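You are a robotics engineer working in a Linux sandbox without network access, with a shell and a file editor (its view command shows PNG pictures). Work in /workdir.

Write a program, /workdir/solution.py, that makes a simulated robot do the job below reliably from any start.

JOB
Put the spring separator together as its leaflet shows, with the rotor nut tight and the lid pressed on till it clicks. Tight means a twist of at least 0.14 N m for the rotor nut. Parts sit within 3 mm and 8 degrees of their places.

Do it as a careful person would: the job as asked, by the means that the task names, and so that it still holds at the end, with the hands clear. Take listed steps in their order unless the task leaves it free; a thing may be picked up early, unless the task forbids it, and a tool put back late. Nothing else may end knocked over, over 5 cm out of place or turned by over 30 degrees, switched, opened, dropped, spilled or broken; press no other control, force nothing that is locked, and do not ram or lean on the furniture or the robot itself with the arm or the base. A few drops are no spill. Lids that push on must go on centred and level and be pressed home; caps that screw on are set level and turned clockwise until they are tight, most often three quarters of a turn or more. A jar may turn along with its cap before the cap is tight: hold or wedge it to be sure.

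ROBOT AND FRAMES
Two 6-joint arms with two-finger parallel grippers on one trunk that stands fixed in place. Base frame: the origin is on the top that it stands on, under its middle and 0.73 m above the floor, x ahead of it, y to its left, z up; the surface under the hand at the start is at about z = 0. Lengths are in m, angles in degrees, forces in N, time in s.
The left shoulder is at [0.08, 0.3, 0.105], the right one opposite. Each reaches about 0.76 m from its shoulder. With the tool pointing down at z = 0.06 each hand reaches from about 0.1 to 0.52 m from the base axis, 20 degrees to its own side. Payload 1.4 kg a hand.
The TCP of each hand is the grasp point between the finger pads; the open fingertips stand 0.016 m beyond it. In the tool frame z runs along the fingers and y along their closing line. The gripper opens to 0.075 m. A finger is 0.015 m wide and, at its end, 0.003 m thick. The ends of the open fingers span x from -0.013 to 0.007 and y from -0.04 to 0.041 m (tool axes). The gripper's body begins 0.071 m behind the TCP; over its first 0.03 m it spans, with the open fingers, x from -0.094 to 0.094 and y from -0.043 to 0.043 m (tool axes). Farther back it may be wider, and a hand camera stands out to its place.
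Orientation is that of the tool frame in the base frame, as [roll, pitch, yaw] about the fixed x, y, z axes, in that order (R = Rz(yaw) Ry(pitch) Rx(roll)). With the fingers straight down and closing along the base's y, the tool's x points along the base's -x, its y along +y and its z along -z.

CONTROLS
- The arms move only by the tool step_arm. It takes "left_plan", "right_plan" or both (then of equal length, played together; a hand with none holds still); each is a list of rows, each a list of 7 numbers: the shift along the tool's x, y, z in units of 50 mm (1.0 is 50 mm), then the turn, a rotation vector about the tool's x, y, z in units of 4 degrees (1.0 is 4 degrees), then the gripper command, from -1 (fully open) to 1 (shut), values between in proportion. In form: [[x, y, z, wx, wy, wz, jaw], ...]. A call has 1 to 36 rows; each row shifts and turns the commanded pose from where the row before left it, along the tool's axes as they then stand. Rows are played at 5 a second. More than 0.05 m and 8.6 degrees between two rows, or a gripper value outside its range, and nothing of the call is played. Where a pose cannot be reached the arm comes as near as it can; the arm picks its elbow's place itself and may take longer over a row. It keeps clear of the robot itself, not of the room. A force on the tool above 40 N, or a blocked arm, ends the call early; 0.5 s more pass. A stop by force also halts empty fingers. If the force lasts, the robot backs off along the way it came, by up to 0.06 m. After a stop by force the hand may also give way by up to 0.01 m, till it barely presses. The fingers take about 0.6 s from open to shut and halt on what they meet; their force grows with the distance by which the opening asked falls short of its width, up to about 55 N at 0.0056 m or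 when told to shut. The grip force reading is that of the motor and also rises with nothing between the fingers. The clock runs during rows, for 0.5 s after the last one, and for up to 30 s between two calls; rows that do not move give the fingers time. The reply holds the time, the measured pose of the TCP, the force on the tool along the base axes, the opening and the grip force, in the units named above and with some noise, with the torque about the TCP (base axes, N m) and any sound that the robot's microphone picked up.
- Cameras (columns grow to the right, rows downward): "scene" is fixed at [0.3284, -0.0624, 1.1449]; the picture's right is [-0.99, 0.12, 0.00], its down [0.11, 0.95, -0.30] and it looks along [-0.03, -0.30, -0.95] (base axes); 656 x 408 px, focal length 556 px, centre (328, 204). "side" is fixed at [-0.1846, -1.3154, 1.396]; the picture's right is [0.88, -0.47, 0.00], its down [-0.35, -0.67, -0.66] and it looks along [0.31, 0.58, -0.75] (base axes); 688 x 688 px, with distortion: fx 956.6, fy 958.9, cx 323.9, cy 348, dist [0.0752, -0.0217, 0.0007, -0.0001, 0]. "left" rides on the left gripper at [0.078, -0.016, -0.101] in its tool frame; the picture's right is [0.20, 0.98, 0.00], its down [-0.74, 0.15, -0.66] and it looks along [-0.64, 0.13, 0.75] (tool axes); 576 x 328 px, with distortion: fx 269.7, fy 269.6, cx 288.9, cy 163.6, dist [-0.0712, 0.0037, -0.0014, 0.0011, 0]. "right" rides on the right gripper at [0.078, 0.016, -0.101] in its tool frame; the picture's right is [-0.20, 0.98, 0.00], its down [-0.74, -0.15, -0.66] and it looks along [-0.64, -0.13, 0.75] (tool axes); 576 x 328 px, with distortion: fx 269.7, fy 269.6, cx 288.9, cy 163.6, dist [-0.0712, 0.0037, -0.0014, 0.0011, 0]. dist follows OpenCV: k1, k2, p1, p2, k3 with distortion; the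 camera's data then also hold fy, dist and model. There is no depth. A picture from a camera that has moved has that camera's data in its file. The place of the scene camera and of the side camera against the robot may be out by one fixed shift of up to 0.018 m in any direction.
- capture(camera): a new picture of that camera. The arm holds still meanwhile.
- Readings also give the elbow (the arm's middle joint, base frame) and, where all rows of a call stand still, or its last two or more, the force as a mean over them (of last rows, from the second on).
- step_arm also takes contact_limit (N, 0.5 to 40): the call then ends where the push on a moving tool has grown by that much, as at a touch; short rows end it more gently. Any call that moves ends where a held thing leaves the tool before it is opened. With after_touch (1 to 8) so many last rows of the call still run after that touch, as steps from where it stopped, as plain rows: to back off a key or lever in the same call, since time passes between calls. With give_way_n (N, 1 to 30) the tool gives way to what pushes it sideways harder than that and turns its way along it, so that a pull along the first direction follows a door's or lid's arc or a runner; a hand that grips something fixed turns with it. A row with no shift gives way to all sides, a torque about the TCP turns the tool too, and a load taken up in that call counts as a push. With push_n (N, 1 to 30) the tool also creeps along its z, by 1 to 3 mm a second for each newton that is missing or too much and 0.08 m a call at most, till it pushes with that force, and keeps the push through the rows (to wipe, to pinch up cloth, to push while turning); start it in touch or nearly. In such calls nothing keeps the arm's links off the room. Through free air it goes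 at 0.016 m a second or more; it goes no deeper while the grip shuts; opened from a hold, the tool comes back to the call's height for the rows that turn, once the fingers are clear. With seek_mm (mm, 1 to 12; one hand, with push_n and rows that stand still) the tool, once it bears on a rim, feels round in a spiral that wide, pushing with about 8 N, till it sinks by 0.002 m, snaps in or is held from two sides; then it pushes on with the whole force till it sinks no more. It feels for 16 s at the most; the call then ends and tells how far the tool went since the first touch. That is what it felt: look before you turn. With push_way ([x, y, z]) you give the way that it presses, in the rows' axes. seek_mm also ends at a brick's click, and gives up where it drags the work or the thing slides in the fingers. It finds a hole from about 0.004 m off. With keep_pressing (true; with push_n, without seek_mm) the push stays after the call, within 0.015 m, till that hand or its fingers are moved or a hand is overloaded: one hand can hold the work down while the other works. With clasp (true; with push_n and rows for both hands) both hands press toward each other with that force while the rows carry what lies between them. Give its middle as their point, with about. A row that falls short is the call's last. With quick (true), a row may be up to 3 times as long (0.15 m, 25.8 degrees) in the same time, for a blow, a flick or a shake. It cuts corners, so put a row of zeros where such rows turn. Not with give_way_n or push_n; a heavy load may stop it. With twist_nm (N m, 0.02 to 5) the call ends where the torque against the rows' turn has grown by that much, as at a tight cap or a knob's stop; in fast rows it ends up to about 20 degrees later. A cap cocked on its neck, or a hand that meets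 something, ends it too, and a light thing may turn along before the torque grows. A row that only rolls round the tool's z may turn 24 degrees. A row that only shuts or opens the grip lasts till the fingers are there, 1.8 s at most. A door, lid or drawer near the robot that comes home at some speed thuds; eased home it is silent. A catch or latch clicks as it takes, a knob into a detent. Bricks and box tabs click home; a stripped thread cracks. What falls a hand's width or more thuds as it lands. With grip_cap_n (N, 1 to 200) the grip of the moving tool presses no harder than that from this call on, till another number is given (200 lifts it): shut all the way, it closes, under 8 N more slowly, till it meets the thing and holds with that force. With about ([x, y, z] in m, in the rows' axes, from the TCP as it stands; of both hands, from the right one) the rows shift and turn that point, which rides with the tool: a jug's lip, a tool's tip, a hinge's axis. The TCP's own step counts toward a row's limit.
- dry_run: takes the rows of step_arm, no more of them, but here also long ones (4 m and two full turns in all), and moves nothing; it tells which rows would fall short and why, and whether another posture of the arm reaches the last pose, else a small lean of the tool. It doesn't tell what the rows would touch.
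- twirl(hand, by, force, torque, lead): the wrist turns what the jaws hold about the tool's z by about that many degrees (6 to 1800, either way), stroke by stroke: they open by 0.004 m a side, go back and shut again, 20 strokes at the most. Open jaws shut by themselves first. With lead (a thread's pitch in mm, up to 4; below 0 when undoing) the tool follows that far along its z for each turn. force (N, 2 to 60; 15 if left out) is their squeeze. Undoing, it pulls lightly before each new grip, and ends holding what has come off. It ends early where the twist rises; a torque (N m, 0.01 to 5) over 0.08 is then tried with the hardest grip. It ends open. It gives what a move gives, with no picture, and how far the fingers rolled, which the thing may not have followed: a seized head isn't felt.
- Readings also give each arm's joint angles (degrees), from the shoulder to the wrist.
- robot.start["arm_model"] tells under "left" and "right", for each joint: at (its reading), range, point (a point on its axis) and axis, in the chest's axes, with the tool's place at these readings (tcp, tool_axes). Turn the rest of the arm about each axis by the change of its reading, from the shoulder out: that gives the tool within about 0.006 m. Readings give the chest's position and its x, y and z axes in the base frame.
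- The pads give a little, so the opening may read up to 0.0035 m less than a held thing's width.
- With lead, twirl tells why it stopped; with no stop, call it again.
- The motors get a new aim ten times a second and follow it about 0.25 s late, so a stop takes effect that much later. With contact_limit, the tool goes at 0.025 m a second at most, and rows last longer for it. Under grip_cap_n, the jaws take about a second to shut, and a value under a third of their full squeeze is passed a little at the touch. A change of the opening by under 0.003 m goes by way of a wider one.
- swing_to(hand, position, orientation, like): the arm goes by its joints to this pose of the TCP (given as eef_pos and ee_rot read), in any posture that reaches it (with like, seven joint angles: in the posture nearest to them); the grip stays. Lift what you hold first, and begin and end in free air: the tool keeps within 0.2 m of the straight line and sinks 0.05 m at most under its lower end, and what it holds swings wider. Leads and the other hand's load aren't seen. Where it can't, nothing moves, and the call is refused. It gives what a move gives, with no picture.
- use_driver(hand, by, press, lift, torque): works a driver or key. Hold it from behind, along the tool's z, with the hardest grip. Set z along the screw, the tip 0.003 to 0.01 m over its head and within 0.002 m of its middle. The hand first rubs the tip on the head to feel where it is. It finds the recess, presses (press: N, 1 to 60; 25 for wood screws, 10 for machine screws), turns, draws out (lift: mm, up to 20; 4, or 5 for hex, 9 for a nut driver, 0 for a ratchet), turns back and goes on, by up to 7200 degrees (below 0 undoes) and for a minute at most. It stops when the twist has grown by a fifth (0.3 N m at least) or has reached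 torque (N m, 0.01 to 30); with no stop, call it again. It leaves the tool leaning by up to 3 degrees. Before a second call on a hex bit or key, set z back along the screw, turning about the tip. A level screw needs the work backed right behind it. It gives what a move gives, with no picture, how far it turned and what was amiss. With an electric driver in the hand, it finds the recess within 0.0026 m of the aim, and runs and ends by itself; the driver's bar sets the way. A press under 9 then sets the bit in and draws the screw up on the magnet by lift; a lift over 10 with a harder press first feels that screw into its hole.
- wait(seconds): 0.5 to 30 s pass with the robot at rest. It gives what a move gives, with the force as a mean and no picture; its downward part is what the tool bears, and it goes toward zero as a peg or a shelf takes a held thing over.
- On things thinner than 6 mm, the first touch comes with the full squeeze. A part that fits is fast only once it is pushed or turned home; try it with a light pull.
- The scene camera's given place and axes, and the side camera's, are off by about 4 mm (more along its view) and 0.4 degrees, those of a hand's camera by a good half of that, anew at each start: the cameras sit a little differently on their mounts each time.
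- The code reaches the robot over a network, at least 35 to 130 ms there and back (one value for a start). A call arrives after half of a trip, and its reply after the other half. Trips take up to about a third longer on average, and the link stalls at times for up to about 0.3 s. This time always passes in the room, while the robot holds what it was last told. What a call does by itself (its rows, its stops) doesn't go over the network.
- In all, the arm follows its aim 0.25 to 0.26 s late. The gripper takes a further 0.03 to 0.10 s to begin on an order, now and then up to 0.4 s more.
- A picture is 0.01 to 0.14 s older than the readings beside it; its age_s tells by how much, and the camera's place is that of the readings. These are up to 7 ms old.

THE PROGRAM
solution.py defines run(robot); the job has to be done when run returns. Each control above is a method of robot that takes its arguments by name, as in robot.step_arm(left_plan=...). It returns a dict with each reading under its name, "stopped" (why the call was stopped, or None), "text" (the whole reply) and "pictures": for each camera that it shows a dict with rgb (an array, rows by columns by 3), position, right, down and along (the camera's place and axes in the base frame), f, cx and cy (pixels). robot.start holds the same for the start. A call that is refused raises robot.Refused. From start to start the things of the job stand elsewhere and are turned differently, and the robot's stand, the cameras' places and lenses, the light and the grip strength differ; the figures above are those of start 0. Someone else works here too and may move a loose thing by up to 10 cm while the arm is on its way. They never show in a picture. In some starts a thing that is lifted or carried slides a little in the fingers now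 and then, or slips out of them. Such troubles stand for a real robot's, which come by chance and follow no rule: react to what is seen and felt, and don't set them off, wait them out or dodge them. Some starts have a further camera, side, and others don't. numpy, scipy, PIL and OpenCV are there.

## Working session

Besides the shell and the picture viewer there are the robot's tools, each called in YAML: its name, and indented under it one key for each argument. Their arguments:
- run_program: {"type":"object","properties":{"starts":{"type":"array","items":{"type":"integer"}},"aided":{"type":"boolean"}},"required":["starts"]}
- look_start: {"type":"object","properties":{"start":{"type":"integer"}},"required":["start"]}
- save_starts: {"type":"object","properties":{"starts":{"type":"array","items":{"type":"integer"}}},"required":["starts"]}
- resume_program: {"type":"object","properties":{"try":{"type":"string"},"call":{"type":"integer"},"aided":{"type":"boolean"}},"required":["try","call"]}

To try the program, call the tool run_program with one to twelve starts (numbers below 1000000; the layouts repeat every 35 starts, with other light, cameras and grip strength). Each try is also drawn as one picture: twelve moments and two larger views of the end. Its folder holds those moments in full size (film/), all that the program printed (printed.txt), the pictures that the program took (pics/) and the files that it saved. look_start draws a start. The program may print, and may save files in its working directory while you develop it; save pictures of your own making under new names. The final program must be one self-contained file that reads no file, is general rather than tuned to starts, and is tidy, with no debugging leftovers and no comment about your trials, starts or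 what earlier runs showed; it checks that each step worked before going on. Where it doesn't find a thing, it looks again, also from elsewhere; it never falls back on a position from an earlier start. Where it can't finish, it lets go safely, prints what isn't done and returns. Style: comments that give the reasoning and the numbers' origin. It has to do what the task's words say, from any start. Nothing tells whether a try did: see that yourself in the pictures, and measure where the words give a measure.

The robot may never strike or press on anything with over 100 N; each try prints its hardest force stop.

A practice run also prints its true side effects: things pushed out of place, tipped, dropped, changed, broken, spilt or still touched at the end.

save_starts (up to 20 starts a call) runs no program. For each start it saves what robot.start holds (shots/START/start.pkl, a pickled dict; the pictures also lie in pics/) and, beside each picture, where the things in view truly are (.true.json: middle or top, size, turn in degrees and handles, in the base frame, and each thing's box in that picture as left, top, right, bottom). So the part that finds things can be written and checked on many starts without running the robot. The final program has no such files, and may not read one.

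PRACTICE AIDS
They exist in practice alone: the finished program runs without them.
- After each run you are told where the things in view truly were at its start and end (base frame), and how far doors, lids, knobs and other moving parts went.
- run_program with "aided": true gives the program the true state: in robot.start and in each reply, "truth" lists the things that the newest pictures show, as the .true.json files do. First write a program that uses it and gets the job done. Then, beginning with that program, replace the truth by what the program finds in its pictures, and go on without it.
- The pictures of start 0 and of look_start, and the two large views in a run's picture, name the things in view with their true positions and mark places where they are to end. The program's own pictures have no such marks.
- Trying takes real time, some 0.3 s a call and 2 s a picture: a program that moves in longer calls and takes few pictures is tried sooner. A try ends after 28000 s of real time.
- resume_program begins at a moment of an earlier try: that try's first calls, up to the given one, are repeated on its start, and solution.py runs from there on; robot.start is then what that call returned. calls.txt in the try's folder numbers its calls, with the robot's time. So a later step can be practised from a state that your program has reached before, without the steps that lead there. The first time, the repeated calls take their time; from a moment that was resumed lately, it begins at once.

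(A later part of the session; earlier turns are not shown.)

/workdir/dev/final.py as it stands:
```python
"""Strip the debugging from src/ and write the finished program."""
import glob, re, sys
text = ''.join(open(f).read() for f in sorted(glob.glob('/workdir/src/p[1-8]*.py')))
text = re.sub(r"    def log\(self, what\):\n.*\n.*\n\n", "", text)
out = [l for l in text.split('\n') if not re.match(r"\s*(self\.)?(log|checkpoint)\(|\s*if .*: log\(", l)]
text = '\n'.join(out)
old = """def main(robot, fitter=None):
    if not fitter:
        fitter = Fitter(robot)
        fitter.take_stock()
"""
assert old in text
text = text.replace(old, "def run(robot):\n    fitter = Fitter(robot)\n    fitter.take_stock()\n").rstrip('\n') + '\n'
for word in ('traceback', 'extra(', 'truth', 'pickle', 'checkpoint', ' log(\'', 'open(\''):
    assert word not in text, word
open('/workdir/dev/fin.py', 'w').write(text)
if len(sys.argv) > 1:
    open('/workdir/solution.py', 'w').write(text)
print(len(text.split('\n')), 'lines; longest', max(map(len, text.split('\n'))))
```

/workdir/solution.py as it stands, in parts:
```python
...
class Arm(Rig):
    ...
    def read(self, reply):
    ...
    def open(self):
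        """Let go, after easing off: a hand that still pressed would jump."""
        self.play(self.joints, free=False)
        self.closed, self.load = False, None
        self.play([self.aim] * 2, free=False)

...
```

run_program:
  starts: [164,165,166,167,168,169,170,171,172,173,174,194]
  aided: true

```text
start 164: the program ran to its end; ended at 550 s after 370 calls; force stops 0; side effects: none; picture: runs/039_start164/film.png
truly, at the start (base frame, m): catch cup middle [0.457, -0.381, 0.028], turned -87.0 degrees; orange rotor middle [0.314, 0.075, 0.013], turned 74.0 degrees; separator drum middle [0.445, 0.023, 0.031], turned 2.0 degrees; chute gate middle [0.476, -0.265, 0.006], turned -163.0 degrees; feed hopper middle [0.398, -0.278, 0.023], turned -163.0 degrees; rotor nut middle [0.12, -0.239, 0.007], turned -122.0 degrees; drum lid middle [0.265, -0.319, 0.014], turned 87.0 degrees; thumb nut middle [0.373, 0.303, 0.007], turned 90.0 degrees; thumb nut middle [0.383, 0.233, 0.007], turned 90.0 degrees; press bridge middle [0.463, 0.268, 0.006], turned -86.0 degrees; palm knob middle [0.283, 0.278, 0.015], turned 90.0 degrees; gate rest middle [0.238, -0.202, 0.007], turned 0.0 degrees; spring separator leaflet middle [0.632, -0.172, 0.133], turned -90.0 degrees; hand press leaflet middle [0.632, 0.438, 0.133], turned -90.0 degrees; press ram middle [0.448, 0.623, 0.045], turned -95.0 degrees
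truly, at the end (base frame, m): catch cup middle [0.349, -0.23, 0.034], turned 127.0 degrees; orange rotor middle [0.348, -0.132, 0.086], turned 90.0 degrees; separator drum middle [0.348, -0.163, 0.101], turned -90.0 degrees; chute gate middle [0.348, -0.198, 0.118], turned 90.0 degrees; feed hopper middle [0.347, -0.131, 0.16], turned -102.0 degrees; rotor nut middle [0.348, -0.132, 0.106], turned -9.0 degrees; drum lid middle [0.348, -0.131, 0.139], turned 87.0 degrees; brass die middle [0.243, 0.423, 0.008], turned -84.0 degrees; press ram middle [0.448, 0.623, 0.045], turned -95.0 degrees; palm knob middle [0.283, 0.278, 0.015], turned 90.0 degrees; thumb nut middle [0.373, 0.303, 0.007], turned 90.0 degrees; gate rest middle [0.238, -0.202, 0.007], turned 0.0 degrees
Setback: the chute gate wants a second look
The separator is put together.
calls 370 real 792 cpu 41 rss 205

start 165: the program ran to its end; ended at 535 s after 344 calls; force stops 0; side effects: none; picture: runs/039_start165/film.png
truly, at the start (base frame, m): catch cup middle [0.304, 0.0, 0.028], turned 120.0 degrees; orange rotor middle [0.185, -0.131, 0.013], turned -112.0 degrees; separator drum middle [0.455, -0.054, 0.031], turned -86.0 degrees; chute gate middle [0.405, 0.075, 0.006], turned -149.0 degrees; feed hopper middle [0.429, -0.468, 0.023], turned 109.0 degrees; rotor nut middle [0.337, -0.114, 0.007], turned 22.0 degrees; drum lid middle [0.18, -0.384, 0.014], turned 41.0 degrees; thumb nut middle [0.373, 0.253, 0.007], turned 90.0 degrees; press bridge middle [0.463, 0.218, 0.006], turned -86.0 degrees; thumb nut middle [0.383, 0.183, 0.007], turned 90.0 degrees; palm knob middle [0.283, 0.228, 0.015], turned 90.0 degrees; brass die middle [0.243, 0.373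, 0.008], turned -84.0 degrees; hand press leaflet middle [0.632, 0.388, 0.133], turned -90.0 degrees; return spring middle [0.358, 0.538, 0.025], turned 90.0 degrees; press ram middle [0.448, 0.573, 0.045], turned -95.0 degrees; return spring middle [0.343, 0.608, 0.025], turned 160.0 degrees
truly, at the end (base frame, m): catch cup middle [0.349, -0.28, 0.034], turned -121.0 degrees; orange rotor middle [0.348, -0.182, 0.086], turned -90.0 degrees; separator drum middle [0.348, -0.213, 0.101], turned -89.0 degrees; chute gate middle [0.349, -0.249, 0.118], turned 90.0 degrees; feed hopper middle [0.348, -0.181, 0.16], turned 95.0 degrees; rotor nut middle [0.348, -0.182, 0.106], turned 48.0 degrees; drum lid middle [0.348, -0.181, 0.139], turned 42.0 degrees; return spring middle [0.358, 0.538, 0.025], turned 90.0 degrees; brass die middle [0.243, 0.373, 0.008], turned -84.0 degrees; return spring middle [0.343, 0.608, 0.025], turned 160.0 degrees; press ram middle [0.448, 0.573, 0.045], turned -95.0 degrees; palm knob middle [0.283, 0.228, 0.015], turned 90.0 degrees; thumb nut middle [0.373, 0.253, 0.007], turned 90.0 degrees; thumb nut middle [0.383, 0.183, 0.007], turned 90.0 degrees; hand press leaflet middle [0.632, 0.388, 0.133], turned -90.0 degrees; press bridge middle [0.463, 0.218, 0.006], turned -86.0 degrees
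Setback: the rotor nut wants a second look
The separator is put together.
calls 344 real 798 cpu 38 rss 205

start 166: the program ran to its end; ended at 589 s after 381 calls; force stops 0; side effects: none; picture: runs/039_start166/film.png
truly, at the start (base frame, m): catch cup middle [0.462, -0.124, 0.028], turned 66.0 degrees; orange rotor middle [0.268, 0.107, 0.013], turned 13.0 degrees; separator drum middle [0.455, 0.015, 0.031], turned -83.0 degrees; chute gate middle [0.103, -0.085, 0.006], turned -140.0 degrees; feed hopper middle [0.478, -0.255, 0.023], turned -77.0 degrees; rotor nut middle [0.311, -0.004, 0.007], turned 58.0 degrees; drum lid middle [0.373, -0.285, 0.014], turned 22.0 degrees; thumb nut middle [0.383, 0.283, 0.007], turned 90.0 degrees; thumb nut middle [0.373, 0.353, 0.007], turned 90.0 degrees; press bridge middle [0.463, 0.318, 0.006], turned -86.0 degrees; palm knob middle [0.283, 0.328, 0.015], turned 90.0 degrees; gate rest middle [0.238, -0.152, 0.007], turned 0.0 degrees; brass die middle [0.243, 0.473, 0.008], turned -84.0 degrees; spring separator leaflet middle [0.632, -0.122, 0.133], turned -90.0 degrees; hand press leaflet middle [0.632, 0.488, 0.133], turned -90.0 degrees; press ram middle [0.448, 0.673, 0.045], turned -95.0 degrees
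truly, at the end (base frame, m): catch cup middle [0.348, -0.18, 0.034], turned -144.0 degrees; orange rotor middle [0.348, -0.082, 0.086], turned 0.0 degrees; separator drum middle [0.348, -0.113, 0.101], turned -90.0 degrees; chute gate middle [0.348, -0.148, 0.118], turned 90.0 degrees; feed hopper middle [0.348, -0.081, 0.16], turned -48.0 degrees; rotor nut middle [0.348, -0.082, 0.106], turned 94.0 degrees; drum lid middle [0.348, -0.081, 0.139], turned 66.0 degrees; brass die middle [0.243, 0.473, 0.008], turned -84.0 degrees; palm knob middle [0.283, 0.328, 0.015], turned 90.0 degrees; thumb nut middle [0.373, 0.353, 0.007], turned 90.0 degrees; thumb nut middle [0.383, 0.283, 0.007], turned 90.0 degrees
The separator is put together.
calls 381 real 810 cpu 50 rss 221

start 167: the program ran to its end; ended at 603 s after 405 calls; force stops 0; side effects: none; picture: runs/039_start167/film.png
truly, at the start (base frame, m): catch cup middle [0.441, -0.251, 0.028], turned 99.0 degrees; orange rotor middle [0.314, 0.081, 0.013], turned 1.0 degrees; separator drum middle [0.446, 0.022, 0.031], turned -93.0 degrees; chute gate middle [0.212, -0.042, 0.006], turned -156.0 degrees; feed hopper middle [0.419, -0.12, 0.023], turned -120.0 degrees; rotor nut middle [0.228, 0.054, 0.007], turned -123.0 degrees; drum lid middle [0.284, -0.242, 0.014], turned -1.0 degrees; thumb nut middle [0.383, 0.333, 0.007], turned 90.0 degrees; press bridge middle [0.463, 0.368, 0.006], turned -86.0 degrees; thumb nut middle [0.373, 0.403, 0.007], turned 90.0 degrees; palm knob middle [0.283, 0.378, 0.015], turned 90.0 degrees; gate rest middle [0.238, -0.102, 0.007], turned 0.0 degrees; spring separator leaflet middle [0.632, -0.072, 0.133], turned -90.0 degrees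; hand press leaflet middle [0.632, 0.538, 0.133], turned -90.0 degrees; press ram middle [0.448, 0.723, 0.045], turned -95.0 degrees
truly, at the end (base frame, m): catch cup middle [0.347, -0.13, 0.034], turned -6.0 degrees; separator drum middle [0.349, -0.063, 0.101], turned -89.0 degrees; chute gate middle [0.349, -0.1, 0.118], turned 91.0 degrees; feed hopper middle [0.348, -0.032, 0.16], turned 123.0 degrees; rotor nut middle [0.348, -0.032, 0.106], turned 2.0 degrees; drum lid middle [0.348, -0.031, 0.139], turned 75.0 degrees; brass die middle [0.243, 0.523, 0.008], turned -84.0 degrees; palm knob middle [0.283, 0.378, 0.015], turned 90.0 degrees; thumb nut middle [0.373, 0.403, 0.007], turned 90.0 degrees; thumb nut middle [0.383, 0.333, 0.007], turned 90.0 degrees; press ram middle [0.448, 0.723, 0.045], turned -95.0 degrees; press bridge middle [0.463, 0.368, 0.006], turned -86.0 degrees
The separator is put together.
calls 405 real 873 cpu 43 rss 210

start 168: the program ran to its end; ended at 543 s after 370 calls; force stops 0; side effects: none; picture: runs/039_start168/film.png
truly, at the start (base frame, m): catch cup middle [0.381, -0.122, 0.028], turned -174.0 degrees; orange rotor middle [0.064, -0.131, 0.013], turned -16.0 degrees; separator drum middle [0.348, 0.086, 0.031], turned 4.0 degrees; chute gate middle [0.058, 0.099, 0.006], turned 174.0 degrees; feed hopper middle [0.375, -0.011, 0.023], turned 179.0 degrees; rotor nut middle [0.207, -0.186, 0.007], turned -133.0 degrees; drum lid middle [0.318, -0.214, 0.014], turned -177.0 degrees; thumb nut middle [0.333, 0.333, 0.007], turned 90.0 degrees; press bridge middle [0.413, 0.368, 0.006], turned -86.0 degrees; thumb nut middle [0.323, 0.403, 0.007], turned 90.0 degrees; palm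 knob middle [0.233, 0.378, 0.015], turned 90.0 degrees; spring separator leaflet middle [0.571, -0.053, 0.133], turned -87.0 degrees; hand press leaflet middle [0.582, 0.538, 0.133], turned -90.0 degrees; gate rest middle [0.188, -0.102, 0.007], turned 0.0 degrees; brass die middle [0.193, 0.523, 0.008], turned -84.0 degrees
truly, at the end (base frame, m): catch cup middle [0.298, -0.129, 0.034], turned 156.0 degrees; orange rotor middle [0.298, -0.032, 0.086], turned 0.0 degrees; separator drum middle [0.297, -0.063, 0.101], turned -91.0 degrees; chute gate middle [0.297, -0.099, 0.118], turned 89.0 degrees; feed hopper middle [0.298, -0.031, 0.16], turned 180.0 degrees; rotor nut middle [0.298, -0.032, 0.106], turned -143.0 degrees; drum lid middle [0.298, -0.031, 0.139], turned -147.0 degrees; brass die middle [0.193, 0.523, 0.008], turned -84.0 degrees; palm knob middle [0.233, 0.378, 0.015], turned 90.0 degrees; thumb nut middle [0.323, 0.403, 0.007], turned 90.0 degrees; thumb nut middle [0.333, 0.333, 0.007], turned 90.0 degrees; press bridge middle [0.413, 0.368, 0.006], turned -86.0 degrees
The separator is put together.
calls 370 real 832 cpu 43 rss 213

start 169: the program ran to its end; ended at 563 s after 354 calls; force stops 0; side effects: none; picture: runs/039_start169/film.png
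truly, at the start (base frame, m): catch cup middle [0.248, -0.143, 0.028], turned 46.0 degrees; orange rotor middle [0.216, -0.046, 0.013], turned -98.0 degrees; separator drum middle [0.454, -0.137, 0.031], turned -86.0 degrees; chute gate middle [0.136, -0.32, 0.006], turned 81.0 degrees; feed hopper middle [0.425, -0.494, 0.023], turned -38.0 degrees; rotor nut middle [0.168, -0.191, 0.007], turned -45.0 degrees; drum lid middle [0.185, -0.443, 0.014], turned 71.0 degrees; thumb nut middle [0.373, 0.253, 0.007], turned 90.0 degrees; press bridge middle [0.463, 0.218, 0.006], turned -86.0 degrees; thumb nut middle [0.383, 0.183, 0.007], turned 90.0 degrees; palm knob middle [0.283, 0.228, 0.015], turned 90.0 degrees; brass die middle [0.243, 0.373, 0.008], turned -84.0 degrees; hand press leaflet middle [0.632, 0.388, 0.133], turned -90.0 degrees; return spring middle [0.358, 0.538, 0.025], turned 90.0 degrees; press ram middle [0.448, 0.573, 0.045], turned -95.0 degrees; return spring middle [0.343, 0.608, 0.025], turned 160.0 degrees
truly, at the end (base frame, m): catch cup middle [0.348, -0.28, 0.034], turned -149.0 degrees; orange rotor middle [0.348, -0.182, 0.086], turned -90.0 degrees; separator drum middle [0.349, -0.213, 0.101], turned -90.0 degrees; chute gate middle [0.349, -0.249, 0.118], turned 90.0 degrees; feed hopper middle [0.349, -0.181, 0.16], turned 67.0 degrees; rotor nut middle [0.348, -0.182, 0.106], turned 57.0 degrees; drum lid middle [0.348, -0.181, 0.139], turned 176.0 degrees; return spring middle [0.358, 0.538, 0.025], turned 90.0 degrees; brass die middle [0.243, 0.373, 0.008], turned -84.0 degrees; return spring middle [0.343, 0.608, 0.025], turned 160.0 degrees; press ram middle [0.448, 0.573, 0.045], turned -95.0 degrees; thumb nut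 middle [0.373, 0.253, 0.007], turned 90.0 degrees; palm knob middle [0.283, 0.228, 0.015], turned 90.0 degrees; thumb nut middle [0.383, 0.183, 0.007], turned 90.0 degrees; hand press leaflet middle [0.632, 0.388, 0.133], turned -90.0 degrees; press bridge middle [0.463, 0.218, 0.006], turned -86.0 degrees
Setback: the rotor is not where it was
The separator is put together.
calls 354 real 810 cpu 56 rss 211

start 170: the program ran to its end; ended at 612 s after 385 calls; force stops 0; side effects: none; picture: runs/039_start170/film.png
truly, at the start (base frame, m): catch cup middle [0.45, -0.226, 0.028], turned 65.0 degrees; orange rotor middle [0.209, 0.044, 0.013], turned 6.0 degrees; separator drum middle [0.387, 0.109, 0.031], turned -133.0 degrees; chute gate middle [0.172, -0.213, 0.006], turned -158.0 degrees; feed hopper middle [0.334, -0.233, 0.023], turned -149.0 degrees; rotor nut middle [0.375, -0.306, 0.007], turned -98.0 degrees; drum lid middle [0.276, -0.337, 0.014], turned 173.0 degrees; thumb nut middle [0.383, 0.283, 0.007], turned 90.0 degrees; thumb nut middle [0.373, 0.353, 0.007], turned 90.0 degrees; press bridge middle [0.463, 0.318, 0.006], turned -86.0 degrees; palm knob middle [0.283, 0.328, 0.015], turned 90.0 degrees; gate rest middle [0.238, -0.152, 0.007], turned 0.0 degrees; hand press leaflet middle [0.632, 0.488, 0.133], turned -90.0 degrees; spring separator leaflet middle [0.628, -0.102, 0.133], turned -91.0 degrees; press ram middle [0.448, 0.673, 0.045], turned -95.0 degrees
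truly, at the end (base frame, m): catch cup middle [0.347, -0.179, 0.034], turned 94.0 degrees; orange rotor middle [0.348, -0.082, 0.086], turned -90.0 degrees; separator drum middle [0.348, -0.113, 0.101], turned -91.0 degrees; chute gate middle [0.348, -0.149, 0.118], turned 90.0 degrees; feed hopper middle [0.348, -0.081, 0.16], turned 89.0 degrees; rotor nut middle [0.348, -0.082, 0.106], turned 59.0 degrees; drum lid middle [0.348, -0.081, 0.139], turned 144.0 degrees; palm knob middle [0.283, 0.328, 0.015], turned 90.0 degrees; thumb nut middle [0.373, 0.353, 0.007], turned 90.0 degrees; press ram middle [0.448, 0.673, 0.045], turned -95.0 degrees; thumb nut middle [0.383, 0.283, 0.007], turned 90.0 degrees; press bridge middle [0.463, 0.318, 0.006], turned -86.0 degrees
The separator is put together.
calls 385 real 881 cpu 64 rss 212

start 171: the program ran to its end; ended at 568 s after 377 calls; force stops 0; side effects: none; picture: runs/039_start171/film.png
truly, at the start (base frame, m): catch cup middle [0.393, -0.04, 0.028], turned -117.0 degrees; orange rotor middle [0.18, 0.139, 0.013], turned -140.0 degrees; separator drum middle [0.338, 0.214, 0.031], turned -175.0 degrees; chute gate middle [0.137, -0.114, 0.006], turned 96.0 degrees; feed hopper middle [0.409, -0.21, 0.023], turned -77.0 degrees; rotor nut middle [0.309, 0.101, 0.007], turned 157.0 degrees; drum lid middle [0.201, 0.002, 0.014], turned -48.0 degrees; thumb nut middle [0.333, 0.333, 0.007], turned 90.0 degrees; press bridge middle [0.413, 0.368, 0.006], turned -86.0 degrees; thumb nut middle [0.323, 0.403, 0.007], turned 90.0 degrees; palm knob middle [0.233, 0.378, 0.015], turned 90.0 degrees; hand press leaflet middle [0.582, 0.538, 0.133], turned -90.0 degrees; gate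 rest middle [0.188, -0.102, 0.007], turned 0.0 degrees; brass die middle [0.193, 0.523, 0.008], turned -84.0 degrees; spring separator leaflet middle [0.58, -0.019, 0.133], turned -91.0 degrees; return spring middle [0.308, 0.688, 0.025], turned 90.0 degrees
truly, at the end (base frame, m): catch cup middle [0.297, -0.13, 0.034], turned -116.0 degrees; separator drum middle [0.298, -0.064, 0.101], turned -90.0 degrees; chute gate middle [0.299, -0.099, 0.118], turned 90.0 degrees; feed hopper middle [0.299, -0.032, 0.16], turned -120.0 degrees; drum lid middle [0.298, -0.032, 0.139], turned 57.0 degrees; brass die middle [0.193, 0.523, 0.008], turned -84.0 degrees; return spring middle [0.308, 0.688, 0.025], turned 90.0 degrees; palm knob middle [0.233, 0.378, 0.015], turned 90.0 degrees; thumb nut middle [0.323, 0.403, 0.007], turned 90.0 degrees; press ram middle [0.398, 0.723, 0.045], turned -95.0 degrees; thumb nut middle [0.333, 0.333, 0.007], turned 90.0 degrees; press bridge middle [0.413, 0.368, 0.006], turned -86.0 degrees
The separator is put together.
calls 377 real 823 cpu 39 rss 210

start 172: the program ran to its end; ended at 569 s after 398 calls; force stops 0; side effects: none; picture: runs/039_start172/film.png
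truly, at the start (base frame, m): catch cup middle [0.452, -0.059, 0.028], turned -79.0 degrees; orange rotor middle [0.198, 0.068, 0.013], turned 163.0 degrees; separator drum middle [0.444, 0.11, 0.031], turned -97.0 degrees; chute gate middle [0.266, -0.213, 0.006], turned -138.0 degrees; feed hopper middle [0.102, -0.116, 0.023], turned -18.0 degrees; rotor nut middle [0.292, -0.308, 0.007], turned -180.0 degrees; drum lid middle [0.381, -0.264, 0.014], turned -141.0 degrees; thumb nut middle [0.383, 0.333, 0.007], turned 90.0 degrees; press bridge middle [0.463, 0.368, 0.006], turned -86.0 degrees; thumb nut middle [0.373, 0.403, 0.007], turned 90.0 degrees; gate rest middle [0.238, -0.102, 0.007], turned 0.0 degrees; brass die middle [0.243, 0.523, 0.008], turned -84.0 degrees; spring separator leaflet middle [0.621, -0.053, 0.133], turned -88.0 degrees; hand press leaflet middle [0.632, 0.538, 0.133], turned -90.0 degrees; press ram middle [0.448, 0.723, 0.045], turned -95.0 degrees
truly, at the end (base frame, m): catch cup middle [0.349, -0.131, 0.034], turned -95.0 degrees; orange rotor middle [0.348, -0.032, 0.086], turned -180.0 degrees; separator drum middle [0.348, -0.063, 0.101], turned -90.0 degrees; chute gate middle [0.349, -0.099, 0.118], turned 90.0 degrees; feed hopper middle [0.349, -0.031, 0.16], turned -92.0 degrees; rotor nut middle [0.348, -0.032, 0.106], turned -160.0 degrees; drum lid middle [0.348, -0.031, 0.139], turned -52.0 degrees; brass die middle [0.243, 0.523, 0.008], turned -84.0 degrees; palm knob middle [0.283, 0.378, 0.015], turned 90.0 degrees; thumb nut middle [0.373, 0.403, 0.007], turned 90.0 degrees; thumb nut middle [0.383, 0.333, 0.007], turned 90.0 degrees; press ram middle [0.448, 0.723, 0.045], turned -95.0 degrees;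 press bridge middle [0.463, 0.368, 0.006], turned -86.0 degrees
The separator is put together.
calls 398 real 818 cpu 38 rss 210

start 173: the program ran to its end; ended at 570 s after 365 calls; force stops 0; side effects: none; picture: runs/039_start173/film.png
truly, at the start (base frame, m): catch cup middle [0.432, -0.306, 0.028], turned -55.0 degrees; orange rotor middle [0.436, -0.17, 0.013], turned 19.0 degrees; separator drum middle [0.355, -0.024, 0.031], turned -128.0 degrees; chute gate middle [0.34, -0.425, 0.006], turned -118.0 degrees; feed hopper middle [0.464, -0.415, 0.023], turned -133.0 degrees; rotor nut middle [0.267, -0.301, 0.007], turned 167.0 degrees; drum lid middle [0.218, -0.394, 0.014], turned 16.0 degrees; thumb nut middle [0.373, 0.253, 0.007], turned 90.0 degrees; press bridge middle [0.463, 0.218, 0.006], turned -86.0 degrees; thumb nut middle [0.383, 0.183, 0.007], turned 90.0 degrees; palm knob middle [0.283, 0.228, 0.015], turned 90.0 degrees; brass die middle [0.243, 0.373, 0.008], turned -84.0 degrees; hand press leaflet middle [0.632, 0.388, 0.133], turned -90.0 degrees; return spring middle [0.358, 0.538, 0.025], turned 90.0 degrees; press ram middle [0.448, 0.573, 0.045], turned -95.0 degrees; gate rest middle [0.238, -0.252, 0.007], turned 0.0 degrees
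truly, at the end (base frame, m): catch cup middle [0.349, -0.28, 0.034], turned 110.0 degrees; orange rotor middle [0.348, -0.182, 0.086], turned 90.0 degrees; separator drum middle [0.349, -0.213, 0.101], turned -89.0 degrees; chute gate middle [0.349, -0.248, 0.118], turned 91.0 degrees; feed hopper middle [0.348, -0.181, 0.16], turned -15.0 degrees; rotor nut middle [0.348, -0.182, 0.106], turned 31.0 degrees; drum lid middle [0.348, -0.181, 0.139], turned 109.0 degrees; return spring middle [0.358, 0.538, 0.025], turned 90.0 degrees; brass die middle [0.243, 0.373, 0.008], turned -84.0 degrees; press ram middle [0.448, 0.573, 0.045], turned -95.0 degrees; gate rest middle [0.238, -0.252, 0.007], turned 0.0 degrees; palm knob middle [0.283, 0.228, 0.015], turned 90.0 degrees; thumb nut middle [0.373, 0.253, 0.007], turned 90.0 degrees
The separator is put together.
calls 365 real 829 cpu 38 rss 208

start 174: the program ran to its end; ended at 588 s after 385 calls; force stops 0; side effects: none; picture: runs/039_start174/film.png
truly, at the start (base frame, m): catch cup middle [0.377, -0.28, 0.028], turned -21.0 degrees; orange rotor middle [0.074, -0.155, 0.013], turned -9.0 degrees; separator drum middle [0.36, 0.1, 0.031], turned 105.0 degrees; chute gate middle [0.228, 0.082, 0.006], turned -24.0 degrees; feed hopper middle [0.362, -0.182, 0.023], turned -169.0 degrees; rotor nut middle [0.192, -0.043, 0.007], turned -20.0 degrees; drum lid middle [0.246, -0.24, 0.014], turned 129.0 degrees; thumb nut middle [0.333, 0.333, 0.007], turned 90.0 degrees; press bridge middle [0.413, 0.368, 0.006], turned -86.0 degrees; thumb nut middle [0.323, 0.403, 0.007], turned 90.0 degrees; palm knob middle [0.233, 0.378, 0.015], turned 90.0 degrees; spring separator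 leaflet middle [0.579, -0.113, 0.133], turned -91.0 degrees; hand press leaflet middle [0.582, 0.538, 0.133], turned -90.0 degrees; gate rest middle [0.188, -0.102, 0.007], turned 0.0 degrees; brass die middle [0.193, 0.523, 0.008], turned -84.0 degrees; return spring middle [0.308, 0.688, 0.025], turned 90.0 degrees
truly, at the end (base frame, m): catch cup middle [0.299, -0.13, 0.034], turned -37.0 degrees; orange rotor middle [0.298, -0.032, 0.086], turned 0.0 degrees; separator drum middle [0.298, -0.064, 0.101], turned -90.0 degrees; chute gate middle [0.297, -0.099, 0.118], turned 90.0 degrees; feed hopper middle [0.298, -0.031, 0.16], turned 176.0 degrees; rotor nut middle [0.298, -0.032, 0.106], turned -35.0 degrees; drum lid middle [0.298, -0.032, 0.139], turned 98.0 degrees; brass die middle [0.193, 0.523, 0.008], turned -84.0 degrees; return spring middle [0.308, 0.688, 0.025], turned 90.0 degrees; palm knob middle [0.233, 0.378, 0.015], turned 90.0 degrees; thumb nut middle [0.323, 0.403, 0.007], turned 90.0 degrees; press ram middle [0.398, 0.723, 0.045], turned -95.0 degrees; thumb nut middle [0.333, 0.333, 0.007], turned 90.0 degrees; press bridge middle [0.413, 0.368, 0.006], turned -86.0 degrees
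The separator is put together.
calls 385 real 866 cpu 62 rss 207

start 194: the program ran to its end; ended at 716 s after 410 calls; force stops 0; side effects: none; picture: runs/039_start194/film.png
truly, at the start (base frame, m): catch cup middle [0.259, -0.352, 0.028], turned -73.0 degrees; orange rotor middle [0.451, 0.054, 0.013], turned 5.0 degrees; separator drum middle [0.414, -0.057, 0.031], turned -175.0 degrees; chute gate middle [0.281, -0.098, 0.008], turned 0.0 degrees; feed hopper middle [0.439, -0.302, 0.023], turned 36.0 degrees; rotor nut middle [0.156, -0.322, 0.007], turned -47.0 degrees; drum lid middle [0.189, -0.057, 0.014], turned -40.0 degrees; thumb nut middle [0.373, 0.303, 0.007], turned 90.0 degrees; thumb nut middle [0.383, 0.233, 0.007], turned 90.0 degrees; press bridge middle [0.463, 0.268, 0.006], turned -86.0 degrees; palm knob middle [0.283, 0.278, 0.015], turned 90.0 degrees; gate rest middle [0.238, -0.202, 0.007], turned 0.0 degrees; brass die middle [0.243, 0.423, 0.008], turned -84.0 degrees; hand press leaflet middle [0.632, 0.438, 0.133], turned -90.0 degrees; spring separator leaflet middle [0.617, -0.101, 0.133], turned -86.0 degrees; press ram middle [0.448, 0.623, 0.045], turned -95.0 degrees
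truly, at the end (base frame, m): catch cup middle [0.349, -0.23, 0.034], turned -164.0 degrees; orange rotor middle [0.348, -0.132, 0.086], turned 0.0 degrees; separator drum middle [0.348, -0.164, 0.101], turned -91.0 degrees; chute gate middle [0.347, -0.2, 0.118], turned 88.0 degrees; feed hopper middle [0.349, -0.131, 0.16], turned 65.0 degrees; rotor nut middle [0.348, -0.132, 0.106], turned -57.0 degrees; drum lid middle [0.349, -0.132, 0.139], turned -27.0 degrees; brass die middle [0.243, 0.423, 0.008], turned -84.0 degrees; palm knob middle [0.283, 0.278, 0.015], turned 90.0 degrees; thumb nut middle [0.373, 0.303, 0.007], turned 90.0 degrees
The separator is put together.
calls 410 real 994 cpu 90 rss 203
```

```bash
cd /workdir/dev; export OMP_NUM_THREADS=1 OPENBLAS_NUM_THREADS=1; python3 final.py write; cd ..; wc -l solution.py; python3 -c "import ast;ast.parse(open('solution.py').read())"; grep -n "log(\|checkpoint\|open(\|truth\|pickle" solution.py | head -20; ls runs | tail -5
```

```text
2295 lines; longest 120
2294 solution.py
306:# Colours as log(red / green), log(blue / green) and log(green), each less the
380:        return np.log(cv2.GaussianBlur(self.rgb, (0, 0), 0.6) + 20)
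384:        red, green, blue = np.moveaxis(np.log(cv2.GaussianBlur(self.rgb, (0, 0), 0.9) + 8), -1, 0)
867:                self.open()
902:    def open(self):
2038:            arm.open()
2102:        arm.open()
2180:                arm.open()
2185:            arm.open()
2211:                arm.open()
039_start171
039_start172
039_start173
039_start174
039_start194
```

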